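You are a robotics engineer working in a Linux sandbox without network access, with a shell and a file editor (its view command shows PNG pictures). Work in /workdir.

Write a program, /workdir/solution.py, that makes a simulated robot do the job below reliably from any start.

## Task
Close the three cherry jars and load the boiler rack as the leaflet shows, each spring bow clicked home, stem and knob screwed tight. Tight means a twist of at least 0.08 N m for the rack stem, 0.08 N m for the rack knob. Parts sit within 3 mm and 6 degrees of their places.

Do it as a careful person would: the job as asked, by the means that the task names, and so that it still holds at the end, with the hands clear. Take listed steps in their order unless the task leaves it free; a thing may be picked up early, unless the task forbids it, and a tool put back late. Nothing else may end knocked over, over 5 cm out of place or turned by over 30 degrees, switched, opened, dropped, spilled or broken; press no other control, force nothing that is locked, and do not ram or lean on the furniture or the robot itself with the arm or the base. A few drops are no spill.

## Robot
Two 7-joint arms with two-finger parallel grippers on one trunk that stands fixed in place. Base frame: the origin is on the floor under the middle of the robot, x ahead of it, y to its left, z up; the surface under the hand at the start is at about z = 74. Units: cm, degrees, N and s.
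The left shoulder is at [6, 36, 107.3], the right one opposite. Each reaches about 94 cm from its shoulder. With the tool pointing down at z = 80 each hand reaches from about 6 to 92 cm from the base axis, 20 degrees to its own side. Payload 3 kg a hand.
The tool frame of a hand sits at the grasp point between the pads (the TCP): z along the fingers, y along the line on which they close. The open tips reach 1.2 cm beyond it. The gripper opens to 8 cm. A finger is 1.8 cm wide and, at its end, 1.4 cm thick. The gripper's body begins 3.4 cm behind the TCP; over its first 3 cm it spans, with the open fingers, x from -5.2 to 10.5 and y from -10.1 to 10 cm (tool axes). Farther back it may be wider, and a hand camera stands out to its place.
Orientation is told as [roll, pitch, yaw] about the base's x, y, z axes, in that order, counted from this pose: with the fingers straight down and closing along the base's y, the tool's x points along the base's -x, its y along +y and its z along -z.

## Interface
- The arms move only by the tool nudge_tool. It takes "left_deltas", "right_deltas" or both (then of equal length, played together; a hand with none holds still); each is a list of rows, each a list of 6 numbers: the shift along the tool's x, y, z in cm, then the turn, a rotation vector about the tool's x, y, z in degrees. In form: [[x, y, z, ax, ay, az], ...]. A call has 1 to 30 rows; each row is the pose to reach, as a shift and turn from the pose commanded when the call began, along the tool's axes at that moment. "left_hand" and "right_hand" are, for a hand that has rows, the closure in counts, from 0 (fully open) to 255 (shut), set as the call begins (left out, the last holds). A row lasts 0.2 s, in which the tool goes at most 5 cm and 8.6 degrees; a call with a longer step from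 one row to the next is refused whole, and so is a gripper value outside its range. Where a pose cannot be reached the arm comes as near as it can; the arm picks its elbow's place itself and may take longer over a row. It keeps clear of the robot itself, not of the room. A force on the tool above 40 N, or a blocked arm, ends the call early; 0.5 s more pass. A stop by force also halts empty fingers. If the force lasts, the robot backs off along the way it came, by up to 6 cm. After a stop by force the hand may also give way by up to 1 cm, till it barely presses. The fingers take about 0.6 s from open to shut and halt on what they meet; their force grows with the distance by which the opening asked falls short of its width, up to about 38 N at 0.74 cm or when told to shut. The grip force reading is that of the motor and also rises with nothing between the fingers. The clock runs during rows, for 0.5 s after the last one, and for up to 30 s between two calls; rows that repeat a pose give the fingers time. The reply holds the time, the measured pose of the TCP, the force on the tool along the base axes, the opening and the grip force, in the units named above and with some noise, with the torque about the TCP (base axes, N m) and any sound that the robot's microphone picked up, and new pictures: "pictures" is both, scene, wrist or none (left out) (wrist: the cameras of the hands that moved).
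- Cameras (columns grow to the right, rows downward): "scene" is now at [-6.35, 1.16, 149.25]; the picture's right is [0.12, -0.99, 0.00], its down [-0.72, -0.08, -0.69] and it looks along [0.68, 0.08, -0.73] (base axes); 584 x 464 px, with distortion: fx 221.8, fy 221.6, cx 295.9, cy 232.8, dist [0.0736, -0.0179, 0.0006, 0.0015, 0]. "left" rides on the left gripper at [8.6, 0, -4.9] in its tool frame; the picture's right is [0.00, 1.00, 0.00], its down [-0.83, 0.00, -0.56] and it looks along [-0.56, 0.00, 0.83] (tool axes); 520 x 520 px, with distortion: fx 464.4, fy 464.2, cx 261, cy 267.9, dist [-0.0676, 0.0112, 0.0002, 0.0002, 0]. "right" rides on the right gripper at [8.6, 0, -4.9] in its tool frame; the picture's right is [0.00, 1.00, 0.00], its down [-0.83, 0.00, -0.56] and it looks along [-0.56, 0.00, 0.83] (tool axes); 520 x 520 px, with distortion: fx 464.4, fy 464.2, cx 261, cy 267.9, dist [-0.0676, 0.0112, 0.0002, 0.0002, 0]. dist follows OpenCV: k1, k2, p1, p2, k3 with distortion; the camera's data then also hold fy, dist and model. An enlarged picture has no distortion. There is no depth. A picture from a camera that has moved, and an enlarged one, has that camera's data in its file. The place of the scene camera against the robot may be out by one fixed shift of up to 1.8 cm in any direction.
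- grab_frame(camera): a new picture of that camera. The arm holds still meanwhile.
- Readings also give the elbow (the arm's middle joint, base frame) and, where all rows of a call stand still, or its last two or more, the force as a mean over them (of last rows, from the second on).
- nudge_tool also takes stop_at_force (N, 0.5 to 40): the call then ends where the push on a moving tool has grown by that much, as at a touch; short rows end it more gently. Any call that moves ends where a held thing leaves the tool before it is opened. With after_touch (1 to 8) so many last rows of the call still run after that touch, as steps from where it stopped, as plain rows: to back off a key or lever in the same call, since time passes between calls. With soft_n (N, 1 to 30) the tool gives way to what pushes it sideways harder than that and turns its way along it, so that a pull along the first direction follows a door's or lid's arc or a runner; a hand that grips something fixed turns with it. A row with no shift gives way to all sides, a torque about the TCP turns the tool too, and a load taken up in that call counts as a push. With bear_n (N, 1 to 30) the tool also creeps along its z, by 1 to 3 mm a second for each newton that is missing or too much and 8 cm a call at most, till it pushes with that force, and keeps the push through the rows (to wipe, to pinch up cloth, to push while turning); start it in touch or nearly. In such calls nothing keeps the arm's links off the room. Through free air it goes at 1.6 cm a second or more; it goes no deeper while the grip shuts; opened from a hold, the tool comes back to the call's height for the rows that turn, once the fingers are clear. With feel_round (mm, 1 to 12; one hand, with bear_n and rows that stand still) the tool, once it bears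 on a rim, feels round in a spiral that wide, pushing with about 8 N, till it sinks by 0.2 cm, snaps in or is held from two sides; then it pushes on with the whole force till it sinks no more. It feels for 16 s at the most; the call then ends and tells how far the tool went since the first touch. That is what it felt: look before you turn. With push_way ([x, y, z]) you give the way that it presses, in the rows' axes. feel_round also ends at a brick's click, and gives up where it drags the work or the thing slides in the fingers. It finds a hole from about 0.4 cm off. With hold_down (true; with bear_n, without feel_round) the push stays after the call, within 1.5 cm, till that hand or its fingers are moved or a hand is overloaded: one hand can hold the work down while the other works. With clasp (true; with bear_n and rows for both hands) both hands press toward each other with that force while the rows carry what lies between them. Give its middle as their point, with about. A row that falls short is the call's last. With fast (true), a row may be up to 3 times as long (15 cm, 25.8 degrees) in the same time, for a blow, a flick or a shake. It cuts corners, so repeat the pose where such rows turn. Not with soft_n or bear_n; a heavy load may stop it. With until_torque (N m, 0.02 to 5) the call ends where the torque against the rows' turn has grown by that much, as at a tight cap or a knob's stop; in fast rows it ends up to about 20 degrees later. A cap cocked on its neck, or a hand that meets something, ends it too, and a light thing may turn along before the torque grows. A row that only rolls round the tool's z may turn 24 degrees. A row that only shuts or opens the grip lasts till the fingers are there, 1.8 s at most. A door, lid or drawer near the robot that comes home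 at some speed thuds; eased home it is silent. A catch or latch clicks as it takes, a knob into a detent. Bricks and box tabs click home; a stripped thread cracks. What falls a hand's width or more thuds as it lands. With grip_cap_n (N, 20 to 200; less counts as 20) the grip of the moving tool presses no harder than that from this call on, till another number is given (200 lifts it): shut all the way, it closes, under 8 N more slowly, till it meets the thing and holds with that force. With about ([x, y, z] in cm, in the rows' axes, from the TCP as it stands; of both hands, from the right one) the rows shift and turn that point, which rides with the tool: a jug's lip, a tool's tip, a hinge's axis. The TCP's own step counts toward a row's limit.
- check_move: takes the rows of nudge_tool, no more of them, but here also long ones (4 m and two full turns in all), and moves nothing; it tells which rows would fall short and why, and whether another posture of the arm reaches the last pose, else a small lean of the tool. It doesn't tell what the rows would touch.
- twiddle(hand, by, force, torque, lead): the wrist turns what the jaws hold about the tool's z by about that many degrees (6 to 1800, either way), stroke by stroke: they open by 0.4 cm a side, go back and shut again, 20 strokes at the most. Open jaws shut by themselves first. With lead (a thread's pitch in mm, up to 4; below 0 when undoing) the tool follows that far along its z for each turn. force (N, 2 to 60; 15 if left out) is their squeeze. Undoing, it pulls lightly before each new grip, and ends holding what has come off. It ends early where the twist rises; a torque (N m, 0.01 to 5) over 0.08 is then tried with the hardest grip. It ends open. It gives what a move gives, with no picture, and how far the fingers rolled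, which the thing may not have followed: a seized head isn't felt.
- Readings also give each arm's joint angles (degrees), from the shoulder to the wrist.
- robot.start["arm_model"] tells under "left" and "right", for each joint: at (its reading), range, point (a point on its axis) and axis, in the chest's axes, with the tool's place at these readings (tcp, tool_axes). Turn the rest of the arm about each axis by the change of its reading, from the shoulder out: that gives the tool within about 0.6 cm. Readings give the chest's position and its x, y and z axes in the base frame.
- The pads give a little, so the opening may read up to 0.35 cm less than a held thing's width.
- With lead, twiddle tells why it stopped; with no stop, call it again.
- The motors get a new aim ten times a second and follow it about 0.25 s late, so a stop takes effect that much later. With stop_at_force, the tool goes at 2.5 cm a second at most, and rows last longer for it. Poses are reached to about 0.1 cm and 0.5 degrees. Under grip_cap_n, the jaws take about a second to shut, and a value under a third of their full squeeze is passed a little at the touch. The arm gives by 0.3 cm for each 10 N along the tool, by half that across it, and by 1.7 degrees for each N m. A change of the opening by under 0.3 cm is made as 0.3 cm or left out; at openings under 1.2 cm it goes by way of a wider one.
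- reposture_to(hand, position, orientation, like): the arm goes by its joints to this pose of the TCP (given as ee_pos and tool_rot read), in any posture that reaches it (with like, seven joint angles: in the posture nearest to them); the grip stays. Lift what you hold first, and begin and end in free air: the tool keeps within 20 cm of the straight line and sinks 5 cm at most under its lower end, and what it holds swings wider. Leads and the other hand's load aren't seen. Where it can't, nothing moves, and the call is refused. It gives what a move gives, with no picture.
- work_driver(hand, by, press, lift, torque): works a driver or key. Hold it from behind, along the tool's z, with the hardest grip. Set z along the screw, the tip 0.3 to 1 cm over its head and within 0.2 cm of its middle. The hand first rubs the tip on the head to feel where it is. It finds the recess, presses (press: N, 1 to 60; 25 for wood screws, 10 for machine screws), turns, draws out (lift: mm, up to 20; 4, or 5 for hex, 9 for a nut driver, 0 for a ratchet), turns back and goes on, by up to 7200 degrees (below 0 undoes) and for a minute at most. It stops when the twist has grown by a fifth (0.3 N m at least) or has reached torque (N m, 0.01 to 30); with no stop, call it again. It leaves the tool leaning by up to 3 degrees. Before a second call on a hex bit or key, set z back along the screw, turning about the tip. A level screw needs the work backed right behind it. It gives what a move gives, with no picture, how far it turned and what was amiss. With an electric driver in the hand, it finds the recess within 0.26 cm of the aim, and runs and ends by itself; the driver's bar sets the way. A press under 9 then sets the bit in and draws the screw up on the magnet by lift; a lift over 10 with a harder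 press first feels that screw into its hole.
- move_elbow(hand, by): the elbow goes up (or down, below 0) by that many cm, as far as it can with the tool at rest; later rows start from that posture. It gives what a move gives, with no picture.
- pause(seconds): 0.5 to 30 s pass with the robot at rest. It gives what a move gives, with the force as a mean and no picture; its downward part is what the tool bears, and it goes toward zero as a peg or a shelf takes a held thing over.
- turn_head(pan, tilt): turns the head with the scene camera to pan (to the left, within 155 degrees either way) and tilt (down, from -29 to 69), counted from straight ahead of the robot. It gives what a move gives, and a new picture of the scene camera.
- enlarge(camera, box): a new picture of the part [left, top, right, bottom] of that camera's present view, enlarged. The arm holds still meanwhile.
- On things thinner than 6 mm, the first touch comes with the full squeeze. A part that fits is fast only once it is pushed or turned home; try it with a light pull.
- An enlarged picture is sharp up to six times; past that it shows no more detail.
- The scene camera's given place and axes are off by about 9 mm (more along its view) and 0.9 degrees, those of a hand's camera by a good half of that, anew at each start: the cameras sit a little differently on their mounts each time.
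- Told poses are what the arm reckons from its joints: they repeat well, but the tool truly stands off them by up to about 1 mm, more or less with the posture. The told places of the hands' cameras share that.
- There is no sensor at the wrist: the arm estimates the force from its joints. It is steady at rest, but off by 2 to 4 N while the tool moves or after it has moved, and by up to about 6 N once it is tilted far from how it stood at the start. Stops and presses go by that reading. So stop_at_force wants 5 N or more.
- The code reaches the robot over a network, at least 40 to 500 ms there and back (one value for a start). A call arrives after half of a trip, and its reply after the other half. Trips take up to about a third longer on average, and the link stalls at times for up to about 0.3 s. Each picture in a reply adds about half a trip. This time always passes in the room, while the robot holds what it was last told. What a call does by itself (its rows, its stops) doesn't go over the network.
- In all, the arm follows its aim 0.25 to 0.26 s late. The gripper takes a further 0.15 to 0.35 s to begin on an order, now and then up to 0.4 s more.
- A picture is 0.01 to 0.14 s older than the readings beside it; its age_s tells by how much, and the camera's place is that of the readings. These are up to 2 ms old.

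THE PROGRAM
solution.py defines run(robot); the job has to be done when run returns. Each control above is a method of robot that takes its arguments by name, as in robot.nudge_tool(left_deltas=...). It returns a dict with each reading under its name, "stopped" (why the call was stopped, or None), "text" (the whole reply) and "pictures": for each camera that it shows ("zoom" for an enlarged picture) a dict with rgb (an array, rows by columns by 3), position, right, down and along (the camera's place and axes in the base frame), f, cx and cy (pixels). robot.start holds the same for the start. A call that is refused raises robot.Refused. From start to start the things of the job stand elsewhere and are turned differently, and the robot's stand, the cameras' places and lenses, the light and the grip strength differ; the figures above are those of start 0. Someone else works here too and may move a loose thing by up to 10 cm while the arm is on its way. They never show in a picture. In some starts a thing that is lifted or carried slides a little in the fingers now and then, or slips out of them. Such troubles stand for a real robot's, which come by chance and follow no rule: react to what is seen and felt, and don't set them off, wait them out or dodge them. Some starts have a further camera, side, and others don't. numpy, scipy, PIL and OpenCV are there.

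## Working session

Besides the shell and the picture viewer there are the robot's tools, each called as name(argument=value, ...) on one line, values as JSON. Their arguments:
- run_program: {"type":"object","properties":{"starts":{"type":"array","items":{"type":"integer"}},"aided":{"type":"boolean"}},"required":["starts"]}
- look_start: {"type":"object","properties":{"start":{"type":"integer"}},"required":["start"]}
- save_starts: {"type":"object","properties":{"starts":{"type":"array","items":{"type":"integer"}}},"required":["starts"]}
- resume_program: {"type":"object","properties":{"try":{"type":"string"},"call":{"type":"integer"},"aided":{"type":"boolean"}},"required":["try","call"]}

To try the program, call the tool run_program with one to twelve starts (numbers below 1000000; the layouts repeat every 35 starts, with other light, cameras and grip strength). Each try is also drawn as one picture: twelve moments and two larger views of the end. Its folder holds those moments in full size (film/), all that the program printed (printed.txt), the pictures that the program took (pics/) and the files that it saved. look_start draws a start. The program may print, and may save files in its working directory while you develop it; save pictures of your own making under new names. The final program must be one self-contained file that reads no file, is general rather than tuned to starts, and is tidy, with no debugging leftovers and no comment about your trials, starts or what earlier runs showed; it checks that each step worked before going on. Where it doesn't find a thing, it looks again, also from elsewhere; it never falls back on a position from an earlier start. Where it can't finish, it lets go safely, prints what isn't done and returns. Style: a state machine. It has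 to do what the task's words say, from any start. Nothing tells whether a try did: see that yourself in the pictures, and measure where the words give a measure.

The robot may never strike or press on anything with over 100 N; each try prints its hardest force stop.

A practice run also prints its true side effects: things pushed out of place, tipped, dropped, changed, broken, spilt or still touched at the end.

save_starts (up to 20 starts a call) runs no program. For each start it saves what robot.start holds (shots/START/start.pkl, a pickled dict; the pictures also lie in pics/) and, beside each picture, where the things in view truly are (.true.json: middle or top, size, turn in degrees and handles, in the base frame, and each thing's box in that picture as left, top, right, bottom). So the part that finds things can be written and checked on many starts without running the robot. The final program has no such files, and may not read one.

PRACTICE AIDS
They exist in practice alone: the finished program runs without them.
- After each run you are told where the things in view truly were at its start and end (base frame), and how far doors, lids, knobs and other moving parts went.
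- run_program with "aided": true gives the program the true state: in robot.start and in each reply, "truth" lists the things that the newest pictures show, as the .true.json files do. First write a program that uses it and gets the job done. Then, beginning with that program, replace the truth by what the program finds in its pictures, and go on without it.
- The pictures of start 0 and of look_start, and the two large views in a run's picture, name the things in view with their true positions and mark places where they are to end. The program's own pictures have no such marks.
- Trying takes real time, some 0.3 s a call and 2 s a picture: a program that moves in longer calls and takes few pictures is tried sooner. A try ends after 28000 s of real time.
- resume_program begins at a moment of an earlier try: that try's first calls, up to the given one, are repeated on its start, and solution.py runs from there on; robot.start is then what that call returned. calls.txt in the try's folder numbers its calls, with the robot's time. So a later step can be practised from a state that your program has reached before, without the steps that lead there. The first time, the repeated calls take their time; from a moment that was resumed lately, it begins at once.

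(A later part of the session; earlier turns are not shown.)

run_program(starts=[65,66,100,101,27,58], aided=true)

```text
start 65: the program ran to its end; ended at 1827 s after 593 calls; force stops 0; side effects: none; picture: runs/043_start65/film.png
truly, at the start (base frame, cm): boiler rack middle [58.8, 7.4, 76.3], turned -153.0 degrees; cherry jar middle [55.4, 43.7, 78.1], turned -74.0 degrees; rubber ring middle [58.2, -12.6, 76.5], turned 171.0 degrees; glass lid middle [67.0, -14.0, 77.0], turned -99.0 degrees; cherry jar middle [77.2, 46.9, 78.1], turned 118.0 degrees; rubber ring middle [56.9, -21.0, 76.5], turned 171.0 degrees; glass lid middle [65.7, -22.4, 77.0], turned -99.0 degrees; cherry jar middle [93.6, 31.9, 78.1], turned -157.0 degrees; rubber ring middle [55.6, -29.4, 76.5], turned 171.0 degrees; glass lid middle [64.4, -30.8, 77.0], turned -99.0 degrees; boiler thermometer middle [76.3, 35.3, 84.2], turned -89.0 degrees; spring bow middle [88.7, -29.0, 74.6], turned -9.0 degrees; spring bow middle [74.8, -42.8, 74.6], turned 119.0 degrees; spring bow middle [82.1, 0.3, 74.6], turned 158.0 degrees; rack stem middle [76.5, 21.3, 83.1], turned -89.0 degrees; rack knob middle [76.4, 28.3, 78.1], turned -89.0 degrees
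truly, at the end (base frame, cm): boiler rack middle [58.8, 7.4, 76.3], turned -153.0 degrees; cherry jar middle [62.0, 12.1, 79.3], turned -9.0 degrees; rubber ring middle [52.8, 7.9, 82.7], turned 176.0 degrees; glass lid middle [62.0, 12.1, 83.4], turned -175.0 degrees; cherry jar middle [61.4, 2.4, 79.3], turned -133.0 degrees; rubber ring middle [61.7, 1.9, 82.7], turned -64.0 degrees; glass lid middle [53.3, 7.8, 83.4], turned -56.0 degrees; cherry jar middle [53.3, 7.9, 79.3], turned 92.0 degrees; rubber ring middle [62.3, 12.5, 82.7], turned 56.0 degrees; glass lid middle [61.4, 2.4, 83.4], turned 102.0 degrees; boiler thermometer middle [54.8, 1.3, 83.4], turned -68.0 degrees; spring bow middle [62.0, 12.1, 83.3], turned 147.0 degrees; spring bow middle [61.4, 2.4, 83.3], turned 27.0 degrees; spring bow middle [53.3, 7.9, 83.3], turned -93.0 degrees; rack stem middle [58.8, 7.4, 82.9], turned -166.0 degrees; rack knob middle [58.8, 7.4, 90.9], turned -38.0 degrees
The jars are closed, the rack is loaded.

start 66: the program ran to its end; ended at 462 s after 157 calls; force stops 0; side effects: none; picture: runs/043_start66/film.png
truly, at the start (base frame, cm): boiler rack middle [46.1, -3.9, 76.3], turned -14.0 degrees; cherry jar middle [88.6, 23.2, 78.1], turned -130.0 degrees; rubber ring middle [54.9, -28.4, 76.5], turned -176.0 degrees; glass lid middle [63.8, -27.7, 77.0], turned -86.0 degrees; cherry jar middle [65.1, -5.0, 78.1], turned -76.0 degrees; rubber ring middle [55.5, -36.8, 76.5], turned -176.0 degrees; glass lid middle [64.4, -36.1, 77.0], turned -86.0 degrees; cherry jar middle [38.2, 26.1, 78.1], turned -40.0 degrees; rubber ring middle [56.2, -45.3, 76.5], turned -176.0 degrees; glass lid middle [65.1, -44.6, 77.0], turned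 -86.0 degrees; boiler thermometer middle [77.9, 23.6, 84.2], turned -96.0 degrees; spring bow middle [65.8, 11.4, 74.6], turned 32.0 degrees; spring bow middle [76.3, -0.8, 74.6], turned -160.0 degrees; spring bow middle [82.0, -41.0, 74.6], turned 38.0 degrees; rack stem middle [76.3, 9.7, 83.1], turned -96.0 degrees; rack knob middle [77.1, 16.6, 78.1], turned -96.0 degrees
truly, at the end (base frame, cm): boiler rack middle [46.1, -3.9, 76.3], turned -14.0 degrees; cherry jar middle [95.0, 25.5, 78.1], turned -134.0 degrees; rubber ring middle [54.9, -28.4, 76.5], turned -176.0 degrees; cherry jar middle [50.2, -7.9, 79.3], turned 119.0 degrees; rubber ring middle [55.5, -36.8, 76.5], turned -176.0 degrees; glass lid middle [64.4, -36.1, 77.0], turned -86.0 degrees; cherry jar middle [47.5, 1.6, 79.3], turned 118.0 degrees; rubber ring middle [56.2, -45.3, 76.5], turned -176.0 degrees; boiler thermometer middle [34.9, 15.4, 74.7], turned -44.0 degrees; spring bow middle [65.8, 11.4, 74.6], turned 32.0 degrees; spring bow middle [76.3, -0.8, 74.6], turned -160.0 degrees; spring bow middle [82.0, -41.0, 74.6], turned 38.0 degrees; rack stem middle [76.3, 9.7, 83.1], turned -96.0 degrees; rack knob middle [77.1, 16.6, 78.1], turned -96.0 degrees
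locate: the jar isn't where it was
No hand can get a jar to its place.
Not in place: 1 x jar, 3 x ring, 3 x lid, 3 x bow, 1 x stem, 1 x knob, 1 x thermometer.

start 100: the program ran to its end; ended at 578 s after 210 calls; force stops 0; side effects: jar probe is still touched; picture: runs/043_start100/film.png
truly, at the start (base frame, cm): boiler rack middle [58.8, 7.4, 76.3], turned -153.0 degrees; cherry jar middle [55.4, 43.7, 78.1], turned -74.0 degrees; rubber ring middle [58.2, -12.6, 76.5], turned 171.0 degrees; glass lid middle [67.0, -14.0, 77.0], turned -99.0 degrees; cherry jar middle [77.2, 46.9, 78.1], turned 118.0 degrees; rubber ring middle [56.9, -21.0, 76.5], turned 171.0 degrees; glass lid middle [65.7, -22.4, 77.0], turned -99.0 degrees; cherry jar middle [93.7, 31.9, 78.1], turned -157.0 degrees; rubber ring middle [55.6, -29.5, 76.5], turned 171.0 degrees; glass lid middle [64.4, -30.8, 77.0], turned -99.0 degrees; boiler thermometer middle [76.3, 35.2, 84.2], turned -89.0 degrees; spring bow middle [88.6, -29.0, 74.6], turned -9.0 degrees; spring bow middle [74.8, -42.8, 74.6], turned 119.0 degrees; spring bow middle [82.1, 0.3, 74.6], turned 158.0 degrees; rack stem middle [76.5, 21.3, 83.1], turned -89.0 degrees; rack knob middle [76.4, 28.3, 78.1], turned -89.0 degrees
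truly, at the end (base frame, cm): boiler rack middle [58.8, 7.4, 76.3], turned -153.0 degrees; cherry jar middle [61.4, 2.4, 79.3], turned -114.0 degrees; rubber ring middle [58.2, -12.6, 76.5], turned 171.0 degrees; glass lid middle [67.0, -14.0, 77.0], turned -99.0 degrees; cherry jar middle [62.0, 12.1, 79.3], turned 92.0 degrees; rubber ring middle [56.9, -21.0, 76.5], turned 171.0 degrees; cherry jar middle [93.7, 31.9, 78.1], turned -157.0 degrees; rubber ring middle [55.6, -29.5, 76.5], turned 171.0 degrees; glass lid middle [64.4, -30.8, 77.0], turned -99.0 degrees; boiler thermometer middle [42.0, 9.7, 84.7], turned -64.0 degrees; spring bow middle [39.7, 23.7, 74.6], turned 139.0 degrees; spring bow middle [74.8, -42.8, 74.6], turned 119.0 degrees; spring bow middle [39.9, -23.7, 74.6], turned 42.0 degrees; rack stem middle [76.5, 21.3, 83.1], turned -89.0 degrees; rack knob middle [76.4, 28.3, 78.1], turned -89.0 degrees; stem holder middle [76.4, 28.3, 76.2], turned -89.0 degrees
carry: the left arm fell short
carry: the left arm fell short
carry: the left arm fell short
recover: the left arm fell short
recover: the left arm fell short
recover: the left arm fell short
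recover: the left arm fell short
recover: the left arm fell short
recover: the left arm fell short
recover: the left arm fell short
let_go: the left arm fell short
let_go: the left arm fell short
Not in place: 1 x jar, 3 x ring, 3 x lid, 3 x bow, 1 x stem, 1 x knob, 1 x thermometer.

start 101: the program ran to its end; ended at 1552 s after 491 calls; force stops 0; side effects: none; picture: runs/043_start101/film.png
truly, at the start (base frame, cm): boiler rack middle [46.1, -3.9, 76.3], turned -14.0 degrees; cherry jar middle [88.6, 23.3, 78.1], turned -130.0 degrees; rubber ring middle [54.9, -28.3, 76.5], turned -176.0 degrees; glass lid middle [63.8, -27.6, 77.0], turned -86.0 degrees; cherry jar middle [65.1, -5.0, 78.1], turned -76.0 degrees; rubber ring middle [55.5, -36.8, 76.5], turned -176.0 degrees; glass lid middle [64.4, -36.1, 77.0], turned -86.0 degrees; cherry jar middle [38.2, 26.1, 78.1], turned -40.0 degrees; rubber ring middle [56.2, -45.3, 76.5], turned -176.0 degrees; glass lid middle [65.1, -44.6, 77.0], turned -86.0 degrees; boiler thermometer middle [77.9, 23.6, 84.2], turned -96.0 degrees; spring bow middle [65.8, 11.4, 74.6], turned 32.0 degrees; spring bow middle [76.3, -0.8, 74.6], turned -160.0 degrees; spring bow middle [82.0, -41.0, 74.6], turned 38.0 degrees; rack stem middle [76.3, 9.7, 83.1], turned -96.0 degrees; rack knob middle [77.1, 16.6, 78.1], turned -96.0 degrees
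truly, at the end (base frame, cm): boiler rack middle [46.0, -3.9, 76.3], turned -14.0 degrees; cherry jar middle [40.8, -5.4, 79.3], turned -106.0 degrees; rubber ring middle [47.7, 2.1, 82.7], turned 76.0 degrees; glass lid middle [47.5, 1.7, 83.4], turned 44.0 degrees; cherry jar middle [50.2, -7.8, 79.3], turned 120.0 degrees; rubber ring middle [50.6, -8.1, 82.7], turned -44.0 degrees; glass lid middle [50.2, -7.8, 83.4], turned -2.0 degrees; cherry jar middle [47.6, 1.7, 79.3], turned 155.0 degrees; rubber ring middle [40.3, -5.5, 82.7], turned -164.0 degrees; glass lid middle [40.8, -5.4, 83.4], turned -68.0 degrees; boiler thermometer middle [53.1, -1.9, 83.4], turned -172.0 degrees; spring bow middle [47.6, 1.7, 83.3], turned 166.0 degrees; spring bow middle [50.2, -7.8, 83.3], turned 46.0 degrees; spring bow middle [40.8, -5.4, 83.3], turned -74.0 degrees; rack stem middle [46.0, -3.9, 82.9], turned -74.0 degrees; rack knob middle [46.0, -3.9, 90.9], turned -80.0 degrees
The jars are closed, the rack is loaded.

start 27: the program ran to its end; ended at 1590 s after 497 calls; force stops 0; side effects: none; picture: runs/043_start27/film.png
truly, at the start (base frame, cm): boiler rack middle [60.2, 0.8, 76.3], turned -84.0 degrees; cherry jar middle [44.8, -1.0, 78.1], turned -99.0 degrees; rubber ring middle [48.2, -16.6, 76.5], turned 170.0 degrees; glass lid middle [57.0, -18.1, 77.0], turned -100.0 degrees; cherry jar middle [54.4, 19.0, 78.1], turned -132.0 degrees; rubber ring middle [46.8, -25.0, 76.5], turned 170.0 degrees; glass lid middle [55.5, -26.5, 77.0], turned -100.0 degrees; cherry jar middle [41.9, 16.2, 78.1], turned -52.0 degrees; rubber ring middle [45.3, -33.3, 76.5], turned 170.0 degrees; glass lid middle [54.1, -34.9, 77.0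], turned -100.0 degrees; boiler thermometer middle [66.9, 29.6, 84.2], turned -94.0 degrees; spring bow middle [74.6, -17.3, 74.6], turned 89.0 degrees; spring bow middle [80.9, -32.5, 74.6], turned -175.0 degrees; spring bow middle [41.7, -45.2, 74.6], turned -49.0 degrees; rack stem middle [65.9, 15.7, 83.1], turned -94.0 degrees; rack knob middle [66.4, 22.6, 78.1], turned -94.0 degrees
truly, at the end (base frame, cm): boiler rack middle [60.2, 0.8, 76.3], turned -84.0 degrees; cherry jar middle [57.0, 5.3, 79.3], turned -145.0 degrees; rubber ring middle [56.8, 5.7, 82.7], turned 126.0 degrees; glass lid middle [58.0, -4.3, 83.4], turned 4.0 degrees; cherry jar middle [58.0, -4.4, 79.3], turned 62.0 degrees; rubber ring middle [66.3, 1.4, 82.7], turned 6.0 degrees; glass lid middle [65.8, 1.3, 83.4], turned 36.0 degrees; cherry jar middle [65.9, 1.3, 79.3], turned 156.0 degrees; rubber ring middle [57.9, -4.8, 82.7], turned -114.0 degrees; glass lid middle [57.0, 5.3, 83.4], turned 22.0 degrees; boiler thermometer middle [64.5, -5.2, 83.4], turned 69.0 degrees; spring bow middle [58.0, -4.4, 83.3], turned -24.0 degrees; spring bow middle [65.9, 1.3, 83.3], turned 96.0 degrees; spring bow middle [57.0, 5.3, 83.3], turned 36.0 degrees; rack stem middle [60.2, 0.8, 82.9], turned -134.0 degrees; rack knob middle [60.2, 0.8, 90.9], turned 148.0 degrees
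locate: the jar isn't where it was
The jars are closed, the rack is loaded.

start 58: the program ran to its end; ended at 2638 s after 785 calls; force stops 3, the hardest at 40 N; side effects: none; picture: runs/043_start58/film.png
truly, at the start (base frame, cm): boiler rack middle [60.1, 8.0, 76.3], turned -173.0 degrees; cherry jar middle [79.1, 15.9, 78.1], turned -116.0 degrees; rubber ring middle [58.3, -9.7, 76.5], turned 174.0 degrees; glass lid middle [67.1, -10.7, 77.0], turned -96.0 degrees; cherry jar middle [89.3, 38.4, 78.1], turned -90.0 degrees; rubber ring middle [57.3, -18.2, 76.5], turned 174.0 degrees; glass lid middle [66.2, -19.1, 77.0], turned -96.0 degrees; cherry jar middle [55.7, 24.0, 78.1], turned 35.0 degrees; rubber ring middle [56.4, -26.6, 76.5], turned 174.0 degrees; glass lid middle [65.3, -27.6, 77.0], turned -96.0 degrees; boiler thermometer middle [75.0, 40.8, 84.2], turned -91.0 degrees; spring bow middle [77.2, -7.5, 76.7], turned -4.0 degrees; spring bow middle [86.7, -17.9, 74.6], turned -95.0 degrees; spring bow middle [82.7, 4.4, 74.6], turned -31.0 degrees; rack stem middle [74.7, 26.8, 83.1], turned -91.0 degrees; rack knob middle [74.8, 33.8, 78.1], turned -91.0 degrees
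truly, at the end (base frame, cm): boiler rack middle [60.1, 8.0, 76.3], turned -173.0 degrees; cherry jar middle [64.6, 11.4, 79.3], turned 93.0 degrees; rubber ring middle [54.6, 10.2, 82.7], turned 157.0 degrees; glass lid middle [64.6, 11.4, 83.4], turned -123.0 degrees; cherry jar middle [55.0, 10.1, 79.3], turned 60.0 degrees; rubber ring middle [65.0, 11.7, 82.7], turned 37.0 degrees; cherry jar middle [59.6, -45.3, 78.1], turned 55.0 degrees; rubber ring middle [59.5, -44.8, 81.5], turned 88.0 degrees; glass lid middle [55.1, 10.0, 83.4], turned -164.0 degrees; boiler thermometer middle [47.0, 27.1, 74.7], turned -45.0 degrees; spring bow middle [77.2, -7.5, 76.7], turned -4.0 degrees; spring bow middle [36.3, 15.6, 74.6], turned -138.0 degrees; spring bow middle [59.6, -45.3, 82.1], turned -2.0 degrees; rack stem middle [74.7, 26.8, 83.1], turned -91.0 degrees; rack knob middle [74.8, 33.8, 78.1], turned -91.0 degrees
insert: stopped in row 7 (right hand): the force on the tool passed its limit at 40 N (the readings are from after the stop); the commanded pose is now the measured one
insert: the bow didn't go home
carry: stopped in row 17 (right hand): the force on the tool passed its limit at 40 N (the readings are from after the stop); the commanded pose is now the measured one
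carry: stopped in row 16 (right hand): the force on the tool passed its limit at 40 N (the readings are from after the stop); the commanded pose is now the measured one
No hand can get a lid to its place.
Not in place: 1 x lid, 3 x bow, 1 x stem, 1 x knob, 1 x thermometer.
```

```bash
cd /workdir; cat /tmp/bash_jobs.1000/19c9514ea87f/stdout | tail -40; ls runs | tail -12; wc -l dev/src/*; cat dev/lg.sh
```

```text
25 [bR>36,12]8/12/10 rL7  (45s)
26 [bR>56,8]6/10 rL5/20  (74s)
27 [bR>68,-44]7/18 [bR>40,32]6  (58s)
28 [bL>68,4]6 [bR>60,0]5/10  (93s)
29 [bR>40,16]7 rL5/20 rR5/10 tL5/30  (60s)
32 [bR>36,19]7/7 [bL>40,-11]7  (66s)
35 [bL>35,-23]6  (117s)
36 [bR>40,23]6/7 [bR>67,-35]8/6  (113s)
37 [bR>36,-28]10/36 [bR>67,-3]5 rR8/10  (115s)
38 [bR>63,-43]8/6 [bL>36,-8]6  (142s)
39 rL4 rL5 rR8/20  (110s)
40 [bR>68,-40]8/7 [bR>36,27]9/7  (177s)
41 rL4  (95s)
42 [bR>36,20]9/14 [bL>36,-16]9/18  (128s)
43 rL4 rR5/10 bR4  (95s)
44 [bR>40,23]6 tL4/30  (87s)
45 [bR>67,-40]11/42 jL4/24  (74s)
46 [bR>55,0]6 rR5/10 rR6/10 tL4/30  (50s)
47 rL4 rR5/10 rR5/10 [bR>51,16]8/12  (64s)
48 [bR>68,-40]6/10  (63s)
49 rL4  (74s)
50 [bL>35,-23]5 rL5/10  (74s)
51 [bR>67,-44]9/10  (81s)
52 [bL>35,-23]6 rR5/10 bR5  (86s)
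53 [bR>35,-15]8/12/10 rR5/10 rR5/10  (40s)
54 [bR>64,-3]5/10 rR5/10  (57s)
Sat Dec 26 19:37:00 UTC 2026
042_start27
042_start28
042_start29
042_start30
042_start31
042_start32
043_start100
043_start101
043_start27
043_start58
043_start65
043_start66
    93 dev/src/p0_base.py
   264 dev/src/p1_shapes.py
   361 dev/src/p2_vision.py
   141 dev/src/p2w_strays.py
   199 dev/src/p3_arms.py
   256 dev/src/p4_world.py
   390 dev/src/p5_plan.py
   516 dev/src/p6_job.py
  2220 total
#!/bin/bash
# compact view of a log
sed -E 's/(left|right) hand out of reach, approached as far as the arm can/SHORT/; s/stopped in row ([0-9]+) \((left|right) hand\): the force on the tool changed by as much as was asked.*/TOUCH r\1/; s/nudge_tool //; s/ q= / /; s/ +/ /g; s/\[ /[/g; s/ \]/]/g; s/moved=/mv/; s/([^0-9])0\.([0-9])/\1.\2/g' "$@" | cut -c1-210
```

```bash
cd /workdir; cat dev/src/p6_job*
```

```text
# ------------------------------------------------------------------------------------------------
# The job
# ------------------------------------------------------------------------------------------------

WORK_AREA = np.array([(24, -65), (112, 72)])
SEARCH_SPOTS = grid([40, 62, 84], [-42, -14, 14, 42])
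# The last joint's roll and the tool's tilt, for views of one spot from three sides.
THREE_SIDES = ((0, 30), (-100, 0), (100, 0))
# The same with the distance, for the views that calibrate a hand's camera.
CALIBRATION_VIEWS = ((-120, 15, 28), (-70, 0, 17), (-25, 30, 26), (25, -10, 17), (70, 0, 27),
                     (120, 15, 18))
MOVED = 10.0  # the doubt about a thing that someone has moved
FAINT = 0.15  # how well a stray part has to show at least
THREAD_PITCH, TIGHT = 1.25, 0.12  # mm and N m
MOST_SETBACKS, MOST_PLANS = 9, 14  # between one part in its place and the next


class Job:
    """The state machine. Each state is a method that returns the next one."""

    def __init__(self, robot):
        self.robot = robot
        self.arms = [Arm(robot, name) for name in ("left", "right")]
        self.world = World()
        self.planner = Planner(self.world, self.arms)
        self.uncalibrated = list(self.arms)
        self.finder = self.search  # the state that is next to look for what is missing
        self.last_seen = {}        # where that was, by shape
        self.clicked = set()       # the jars on which a bow has clicked
        self.plan, self.pushes = None, []
        self.setbacks = self.plans = self.misses = 0

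    def run(self):
        state = self.survey
        while state:
            try:
                state = state()
            except (Snag, self.robot.Refused) as snag:
                print(f"{state.__name__}: {snag}")
                self.setbacks += 1
                state = (self.recover if self.setbacks <= MOST_SETBACKS else
                         self.let_go if self.setbacks <= MOST_SETBACKS + 2 else None)
        self.report()

    # Helpers

    @property
    def rack(self):
        return self.world.all(RACK)[0]

    def lacking(self):
        shapes = (LEAFLET, RACK, *STEPS) if self.uncalibrated else (RACK, *STEPS)
        return [shape for shape in shapes if self.world.missing(shape)]

    def doubtful(self):
        return [thing for thing in self.world.things if thing.doubt > 0.2 and not thing.reviewed]

    def forget(self, thing):
        self.last_seen[thing.shape] = thing.middle()
        self.world.things.remove(thing)

    def lose(self, thing, finder):
        """Give up on where a thing is, and on trusting its neighbours to be where they were."""
        self.forget(thing)
        self.world.unsettle(thing.middle())
        self.finder = finder

    def miss_rack(self):
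        self.rack.doubt = MOVED
        raise Snag("the rack isn't where it was")

    def carrying(self):
        return self.plan and self.world.held_by(self.plan.arm)

    def step(self):
        return STEPS[self.plan.part.shape] if self.plan.seat.base else SET_DOWN

    def travel(self, arm, goal, alone=True):
        if alone:
            self.park(self.planner.other(arm))
        if norm(steps_of(inv(arm.aim) @ goal) * [1, 1, 0.2, 0.3, 0.3, 0.3]) < 2:
            arm.slide(goal)
        else:
            arm.raise_elbow()
            arm.follow(self.planner.path(arm, goal))

    def park(self, arm):
        if not arm.parked():
            self.travel(arm, arm.park, alone=False)
            if np.abs(arm.joints - PARK_JOINTS)[:5].max() > 60:
                arm.unwind()

    def look_at(self, target, distance, arms=None, **wishes):
        """An empty hand's view of a point, or None if no hand can get one."""
        arms = [arm for arm in arms or self.arms if not self.world.held_by(arm)]
        arm, tool = self.planner.viewpoint(arms, target, distance, **wishes)
        if arm is None:
            return None
        self.travel(arm, tool)
        if arm.width < 7.5:
            arm.grip(8)
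        return arm.look()

    def look_round(self, target, distance):
        """Views of a point from three sides, each taken as it is needed."""
        return filter(None, (self.look_at(target, distance, roll=roll, tilt=tilt)
                             for roll, tilt in THREE_SIDES))

    def look_from_head(self):
        """The whole table from the head's camera, joined from six enlargements."""
        whole = self.robot.grab_frame(camera="scene")["pictures"]["scene"]
        lens, tiles = View.of(whole), []
        for xs, zs in (((22, 66), (0, 10)), ((62, 118), (0, 18))):
            for ys in ((-68, -20), (-22, 26), (24, 72)):
                pixels = lens.project(grid(xs, ys, TABLE_Z + np.array(zs))).clip(0, lens.size)
                box = np.hstack([pixels.min(0), pixels.max(0)]).astype(int).tolist()
                reply = self.robot.enlarge(camera="scene", box=box)
                tiles.append(View.of(reply["pictures"]["zoom"]))
        return View.from_above(tiles, WORK_AREA[0] - [4, 10], WORK_AREA[1] + [38, 13])

    def spots(self, shape):
        """Points all over the table, from where a missing thing is likeliest to be outward."""
        likely = [self.last_seen.get(shape), *map(origin, self.world.hints(shape))]
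        spots = np.vstack([point[:2] for point in likely if point is not None][:1] + [SEARCH_SPOTS])
        return np.insert(spots[norm(spots - spots[0], axis=1).argsort()], 2, TABLE_Z + 3, axis=1)

    def scan(self, shape, spot, distance, reach, *hunches):
        """The likeliest pose of a stray part about a spot, and how well it shows."""
        views = list(self.look_round(spot, distance))
        if len(views) < 2:
            return None, 0
        seats = [seat.pose @ move(z=STEPS[shape].thread) for seat in self.planner.open_seats(shape)
                 if all(apart(seat.pose, tool) > 0.3 for tool in self.planner.failed)]
        homes = [pose for pose in self.world.hints(shape) if not self.world.overlaps(shape, pose)]
        places = ([pose for pose in poses if apart(pose, move(*spot)) < reach]
                  for poses in (seats, homes))
        return find_stray(views, shape, self.world.screens(), spot, reach, *places, hunches)

    # States: finding things

    def survey(self):
        for arm in self.arms:
            if not arm.parked():
                arm.follow(np.concatenate(arm.route(arm.park, 110)))
        self.planner.table = self.look_from_head()
        self.world.discover(self.planner.table, *WORK_AREA, doubt=5)
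        return self.search if self.world.missing(RACK) else self.anchor

    def anchor(self):
        """Take the head camera's offset out of the survey, by a first close look at the rack."""
        surveyed = self.rack.pose
        view = self.look_at(self.rack.middle(), 42)
        if not view or not self.world.measure(view, self.rack, [6.5, 6.5, 1.5, 0, 0, 8]):
            self.forget(self.rack)
            return self.search
        shift = move(*origin(self.rack.pose - surveyed)[:2])
        self.planner.table.camera = shift @ self.planner.table.camera
        for thing in self.world.things:
            thing.pose, thing.doubt = shift @ thing.pose, 2.5
        self.rack.pose = move(*origin(shift @ surveyed), az=heading(self.rack.pose))
        return self.search if self.lacking() else self.choose

    def search(self):
        """Look over the table with the hands' cameras for things that rest as they usually do."""
        self.finder, spots = self.seek, self.spots(self.lacking()[0])
        for roll, tilt in THREE_SIDES:
            for spot in spots:
                view = self.look_at(spot, 38, roll=roll, tilt=tilt)
                if view:
                    self.world.discover(view, spot[:2] - 22, spot[:2] + 22, doubt=1.5)
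                if not self.lacking():
                    return self.choose
            if not self.world.missing(RACK):
                return self.choose
        return self.let_go

    def seek(self):
        """Look for a part that may lie anywhere and any way up."""
        shape = self.lacking()[0]
        spots, best = self.spots(shape), (0, None)
        for spot in spots:
            pose, merit = self.scan(shape, spot, 42, 20)
            if merit > FAINT:
                pose, merit = self.scan(shape, place(pose, shape.centre)[0], 30, 6, pose)
            if merit > FAINT:
                merit -= min(apart(pose, move(*spots[0])), 12) / 100
                best = max(best, (merit, pose), key=lambda find: find[0])
            # The more has gone wrong, the clearer a find has to be to end the search.
            if best[0] > FAINT + self.setbacks / 30:
                break
        if best[1] is None:
            print(f"A {shape.name} can't be found.")
            return self.let_go
        self.world.things.append(Thing(shape, best[1], 0.1))
        if apart(best[1], self.rack.pose) < RACK.radius:
            self.world.things[-1].attach(self.rack)
        return self.choose

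    def follow_rack(self):
        """Find the rack again, with all that stands in it, after it has been moved."""
        rack, last = self.rack, self.rack.pose
        for view in self.look_round(rack.middle(), 45):
            rack.pose = fit(view, RACK, last, [12, 12, 0, 0, 0, 30], self.world.screens(rack)).pose
            if self.world.measure(view, rack, [1, 1, 0, 0, 0, 5]):
                rack.doubt = 1
                self.world.unsettle(rack.middle())
                return self.choose
            rack.pose = last
        if not any(thing.carrier is rack for thing in self.world.things):
            self.forget(rack)
        raise Snag("the rack is lost from sight")

    def calibrate(self):
        """Find how a hand's camera sits on its mount, from views all round the rack."""
        arm, rack, views, poses = self.uncalibrated[0], self.rack, [], []
        for roll, tilt, distance in CALIBRATION_VIEWS:
            view = self.look_at(rack.middle(), distance, [arm], roll=roll * arm.side, tilt=tilt)
            if view:
                found = fit(view, RACK, rack.pose, [2, 2, 2, 2, 2, 4], self.world.screens(rack))
                if found.support < SOUGHT[RACK].support:
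                    self.miss_rack()
                views.append(view)
                poses.append(found.pose)
        if len(views) < 4:
            raise Snag(f"the {arm.name} hand can't get round the rack")
        error, pose, misfit = camera_error(views, poses)
        if misfit > 0.12:
            rack.pose = move(*origin(poses[-1])[:2], TABLE_Z, az=heading(poses[-1]))
            raise Snag("the views of the rack disagree")
        arm.camera_error, rack.pose, rack.doubt = arm.camera_error @ error, pose, 0.1
        self.uncalibrated.remove(arm)
        return self.choose

    def review(self):
        """Take a close look at a thing whose place is in doubt, and at its neighbours."""
        thing = min(self.doubtful(), key=lambda thing: thing.middle()[1])
        target = np.append(thing.middle()[:2], min(thing.middle()[2], TABLE_Z + 6))
        for wishes in ({}, {"roll": -100, "tilt": 0}, {"roll": 100, "tilt": 0}):
            view = self.look_at(target, 32 + thing.shape.radius / 2, **wishes)
            if view:
                self.world.refresh(view)
            if thing.doubt < 0.2:
                return self.choose
        thing.reviewed = True
        if thing is self.rack:
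            self.miss_rack()
        if thing.shape not in (LEAFLET, BOWL):
            self.forget(thing)
        return self.choose

    def choose(self):
        """Decide what comes next."""
        if self.world.missing(RACK):
            return self.search
        if self.rack.doubt == MOVED:
            return self.follow_rack
        if self.uncalibrated:
            return self.calibrate
        if self.doubtful():
            return self.review
        if self.carrying():
            return self.hand_over if self.plan.then else self.carry
        if self.lacking():
            return self.finder
        self.finder, self.last_seen, self.plans = self.search, {}, self.plans + 1
        for shape in STEPS:
            parts = self.world.to_do(shape)
            if parts and self.plans <= MOST_PLANS:
                self.plan = self.planner.plan([part for part in parts if part.carrier] or parts)
                if self.plan.cost > HEMMED_IN:
                    self.pushes = list(self.planner.pushes(self.plan.part))
                    if self.pushes:
                        return self.push_free
                self.plan = self.planner.cleared(self.plan)
                if np.isfinite(self.plan.cost):
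                    return self.regrip if self.plan.engaged() else self.locate
                print(f"No hand can get a {shape.name} to its place.")
                break
        return self.let_go

    # States: one part

    def push_free(self):
        """Push a part that is hemmed in out into the open, and look for it there."""
        _, arm, start, shift = cheapest(self.pushes)
        self.planner.failed.append(start)
        arm.grip(0)
        self.travel(arm, move(z=6) @ start)
        arm.slide(start, pace=0.5, stop_at_force=8)
        arm.slide(move(*shift) @ arm.aim, pace=0.5, stop_at_force=8)
        arm.slide(move(*6 * UP - shift / 10) @ arm.aim, pace=1)
        self.lose(self.plan.part, self.seek)
        return self.choose

    def locate(self):
        """Come down over the part, for as long as each look finds it where the last one did."""
        plan, arm, part = self.plan, self.plan.arm, self.plan.part
        sway = 8 if part.upright_rod() else 0
        low = (part.points()[:, 2].max() + 2.5 - plan.entry[2, 3]) / plan.way[2]
        tools = move(*np.outer(low + np.arange(10), plan.way).T) @ plan.entry
        low += np.argmax(self.world.gaps(arm, tools, arm.width) > 0.3)
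        for rise in (low + 5, low, low, low):
            before = part.pose
            self.travel(arm, move(*rise * plan.way) @ plan.entry)
            view = arm.look()
            if (self.world.share(view, part) > 0.25
                    and not self.world.measure(view, part, [1, 1, 0.1, sway, sway, 8])):
                self.lose(part, self.seek if self.setbacks else self.search)
                raise Snag(f"the {part.shape.name} isn't where it was")
            if self.world.turn_over(view, part):
                return self.choose
            if apart(before, part.pose) > 0.8:
                self.world.unsettle(part.middle())
                return self.choose
            if rise == low and apart(before, part.pose) < 0.15:
                return self.grasp
        raise Snag(f"the {part.shape.name} doesn't keep still")

    def close_on(self, plan, way):
        """Go to the grasp from back along `way`, and take the part."""
        arm, part, goal = plan.arm, plan.part, plan.entry
        if abs(arm.width - plan.grip.opening) > 0.15:
            arm.grip(plan.grip.opening)
        arm.slide(move(*way * dot(origin(arm.aim - goal), way)) @ goal)
        arm.slide(goal, pace=0.5, stop_at_force=8)
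        reached = norm(origin(arm.pose - goal)) < 0.35
        if reached:
            arm.grip(0)
        if not plan.holds():
            self.planner.failed.append(goal)
            if not part.in_hand():
                self.lose(part, self.seek)
            raise Snag(f"the fingers {'missed' if reached else 'ran into something short of'} "
                       f"the {part.shape.name}")
        part.carrier, part.local, self.misses = arm, inv(plan.grasp), 0

    def grasp(self):
        self.close_on(self.plan, self.plan.way)
        self.plan.arm.slide(move(z=5) @ self.plan.arm.aim, pace=1)
        return self.hand_over if self.plan.then else self.carry

    def hand_over(self):
        """Pass the part, in free air, to the hand that can put it in place."""
        giving, giver, part = self.plan, self.plan.arm, self.plan.part
        pose, taking = self.planner.meeting(giving)
        self.travel(giver, pose @ giving.grasp)
        taking.arm.grip(taking.grip.opening)
        self.travel(taking.arm, taking.entry @ move(z=-16), alone=False)
        for back in (9, 4):
            taking.arm.slide(taking.entry @ move(z=-back))
            view = taking.arm.look()
            view.screens += giver.fingers()
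            self.world.measure(view, part, [0.8, 0.4, 0.8, 3, 12, 3], giver.pose)
        self.close_on(taking, -taking.entry[:3, 2])
        self.plan = taking
        giver.grip(giving.grip.release)
        giver.slide(giver.aim @ move(z=-10))
        return self.carry

    def carry(self):
        """Bring the part over its seat, and line the two up by sight."""
        self.plan = self.plan._replace(seat=self.planner.best_spin(self.plan))
        arm, part, seat = self.plan.arm, self.plan.part, self.plan.seat
        low = self.step().entry + 0.8
        high = max(low + 3, TABLE_Z + 13 - seat.pose[2, 3] if part.shape is STEM else 0)
        self.travel(arm, move(z=high) @ seat.pose @ inv(part.local))
        for _ in range(4):
            self.line_up(arm.look())
            settled = apart(part.pose, seat.pose) < 0.15 and (part.pose - seat.pose)[2, 3] < low + 1
            self.bring(part.pose[2, 3] - seat.pose[2, 3])
            if settled:
                break
            self.bring(low, pace=0.5, stop_at_force=8)
        return self.insert

    def line_up(self, view):
        """Measure both the part in the fingers and what it goes on."""
        arm, part, base = self.plan.arm, self.plan.part, self.plan.seat.base
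        if not self.plan.holds():
            raise Snag(f"the {part.shape.name} has slipped out")
        pinched, pivot = self.plan.grip is PINCH, arm.pose
        spans = [0.8, 0.2, 0.5, 8, 12, 8] if pinched else [0.5, 0.1, 0.5, 1.5, 6, 1.5]
        if part.shape in RODS:  # it may slide far along its axis and still look much the same
            pivot, spans[2] = pivot @ move(ay=np.degrees(np.arctan2(*part.local[[0, 2], 2]))), 2.4
        seen = sight(view, part.shape, part.pose).share < 0.15 or any(
            self.world.measure(view, part, np.multiply(spans, scale), pivot) for scale in (1, 3))
        if not base:
            return
        if not seen:
            raise Snag(f"the {part.shape.name} isn't seen in the fingers")
        if (self.world.share(view, self.rack) > 0.06
                and not self.world.measure(view, self.rack, [0.6, 0.6, 0, 0, 0, 2])):
            self.miss_rack()
        if base is not self.rack and self.world.share(view, base) > 0.25:
            self.world.measure(view, base, [0.2, 0.2, 0, 0, 0, 0])

    def bring(self, rise, **options):
        """Move the held part to so far above its seat."""
        arm, part = self.plan.arm, self.plan.part
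        return arm.slide(move(z=rise) @ self.plan.seat.pose @ inv(part.local), **options)

    def insert(self):
        """Push the part home, as told by its height or, for a bow, by the click."""
        arm, part, seat, step = self.plan.arm, self.plan.part, self.plan.seat, self.step()
        for _ in range(2):
            depth = 0.2 + 0.03 * step.push if step.push else -0.03
            self.bring(-depth, pace=0.25, stop_at_force=max(step.push, 6))
            if "snap" in arm.reply.get("heard", ""):
                self.clicked.add(seat.base)
            low = (part.pose - seat.pose)[2, 3] < step.thread + step.slack
            if not seat.base or (seat.base in self.clicked if part.shape is BOW else low):
                return self.release
        raise Snag(f"the {part.shape.name} didn't go home")

    def release(self):
        arm, part, seat = self.plan.arm, self.plan.part, self.plan.seat
        part.attach(seat.base)
        in_line = lean(arm.pose) < 2 and apart(arm.pose, part.pose) < 0.2
        if self.step().thread and in_line and (arm.pose - part.pose @ self.plan.grasp)[2, 3] < 0.6:
            return self.tighten
        arm.grip(self.plan.grip.release)
        arm.slide(move(z=part.points()[:, 2].max() + 2.5 - arm.aim[2, 3]) @ arm.aim, pace=1)
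        if not seat.base:
            self.lose(part, self.seek)
            return self.choose
        return self.regrip if self.step().thread else self.check

    def regrip(self):
        """Take a part that sits on its seat straight from above, to screw or push it home."""
        arm, part, grip, seat = self.plan.arm, self.plan.part, self.plan.grip, self.plan.seat
        if self.step().thread:
            part.pose = move(z=(part.pose - seat.pose)[2, 3]) @ seat.pose
        tools = part.pose @ grip.poses[:, 0]
        costs = self.world.effort(arm, tools, grip.opening, part, part.pose)
        costs += np.abs(arm.posture(tools).roll - arm.roll + arm.mid_roll) / 150
        self.plan = self.plan._replace(index=(costs.argmin(), 0))
        self.travel(arm, move(z=6) @ self.plan.entry)
        self.close_on(self.plan, UP)
        if self.step().thread:
            return self.release
        turn = 180 * (abs(wrap(heading(part.pose) - heading(seat.pose))) > 90)
        self.plan = self.plan._replace(seat=Seat(seat.base, seat.local @ move(az=turn)))
        return self.insert

    def tighten(self):
        arm, part = self.plan.arm, self.plan.part
        stops = (arm.twiddle(by=720, lead=THREAD_PITCH, torque=TIGHT) for _ in range(6))
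        tight = any("torque" in stop for stop in stops)
        arm.grip(self.plan.grip.opening)
        part.pose = self.plan.seat.pose
        arm.slide(move(z=5) @ arm.aim, pace=1)
        if not tight:
            self.lose(part, self.seek)
            raise Snag(f"the {part.shape.name} doesn't get tight")
        return self.check

    def check(self):
        """Look whether the part sits in its place, from other sides too if it doesn't show."""
        arm, part, seat = self.plan.arm, self.plan.part, self.plan.seat
        arm.slide(move(z=4) @ arm.aim)
        part.pose, off = seat.pose, np.full(6, np.inf)
        for view in chain([arm.look()], self.look_round(part.middle(), 26)):
            self.world.measure(view, self.rack, [0.4, 0.4, 0, 0, 0, 2])
            if self.world.measure(view, part, [0.5, 0.5, 0.5, 5, 5, 8]):
                off = steps_of(inv(seat.pose) @ part.pose)
                break
        if norm(off[:3]) > 0.28 or norm(off[3:]) > 5:
            self.lose(part, self.seek)
            raise Snag(f"the {part.shape.name} doesn't sit right")
        level = next(local for local in STEPS[part.shape].places if apart(local, seat.local) < 1)
        part.local = level @ move(*(inv(level) @ seat.local @ motion(off))[:2, 3])
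        part.done, self.setbacks, self.plans, self.planner.failed = True, 0, 0, []
        return self.choose

    # States: when something goes wrong, and at the end

    def recover(self):
        """Draw back. A part in hand gets a second try, and then goes down on the table."""
        for arm in self.arms:
            if not arm.parked() and not self.world.held_by(arm):
                arm.grip(min(arm.width + 1.5, 8))
                arm.slide(arm.aim @ move(z=-7) if lean(arm.aim) > 35 else arm.lifted(7), pace=1)
        if self.carrying():
            plan = self.plan
            plan.arm.slide(plan.arm.lifted(0 if plan.then else 5), pace=1)
            self.misses += 1
            if not plan.holds():
                self.lose(plan.part, self.seek)
            elif self.misses == 2:
                self.world.unsettle(plan.part.middle())
                self.plan = self.planner.aside(plan, self.planner.spare_poses(plan))
                return self.carry
        return self.choose

    def let_go(self):
        """Put down what is in hand, and take both hands clear."""
        if self.carrying() and self.plan.holds():
            self.plan = self.planner.aside(self.plan, self.planner.spare_poses(self.plan))
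            self.travel(self.plan.arm, move(z=4) @ self.plan.seat.pose @ inv(self.plan.part.local))
            self.insert()
            self.release()
        for arm in self.arms:
            self.park(arm)
        return None

    def report(self):
        left = [(shape, SOUGHT[shape].count - sum(part.done for part in self.world.all(shape)))
                for shape in STEPS]
        undone = ", ".join(f"{count} x {shape.name}" for shape, count in left if count)
        print(f"Not in place: {undone}." if undone else "The jars are closed, the rack is loaded.")


def run(robot):
    Job(robot).run()
```

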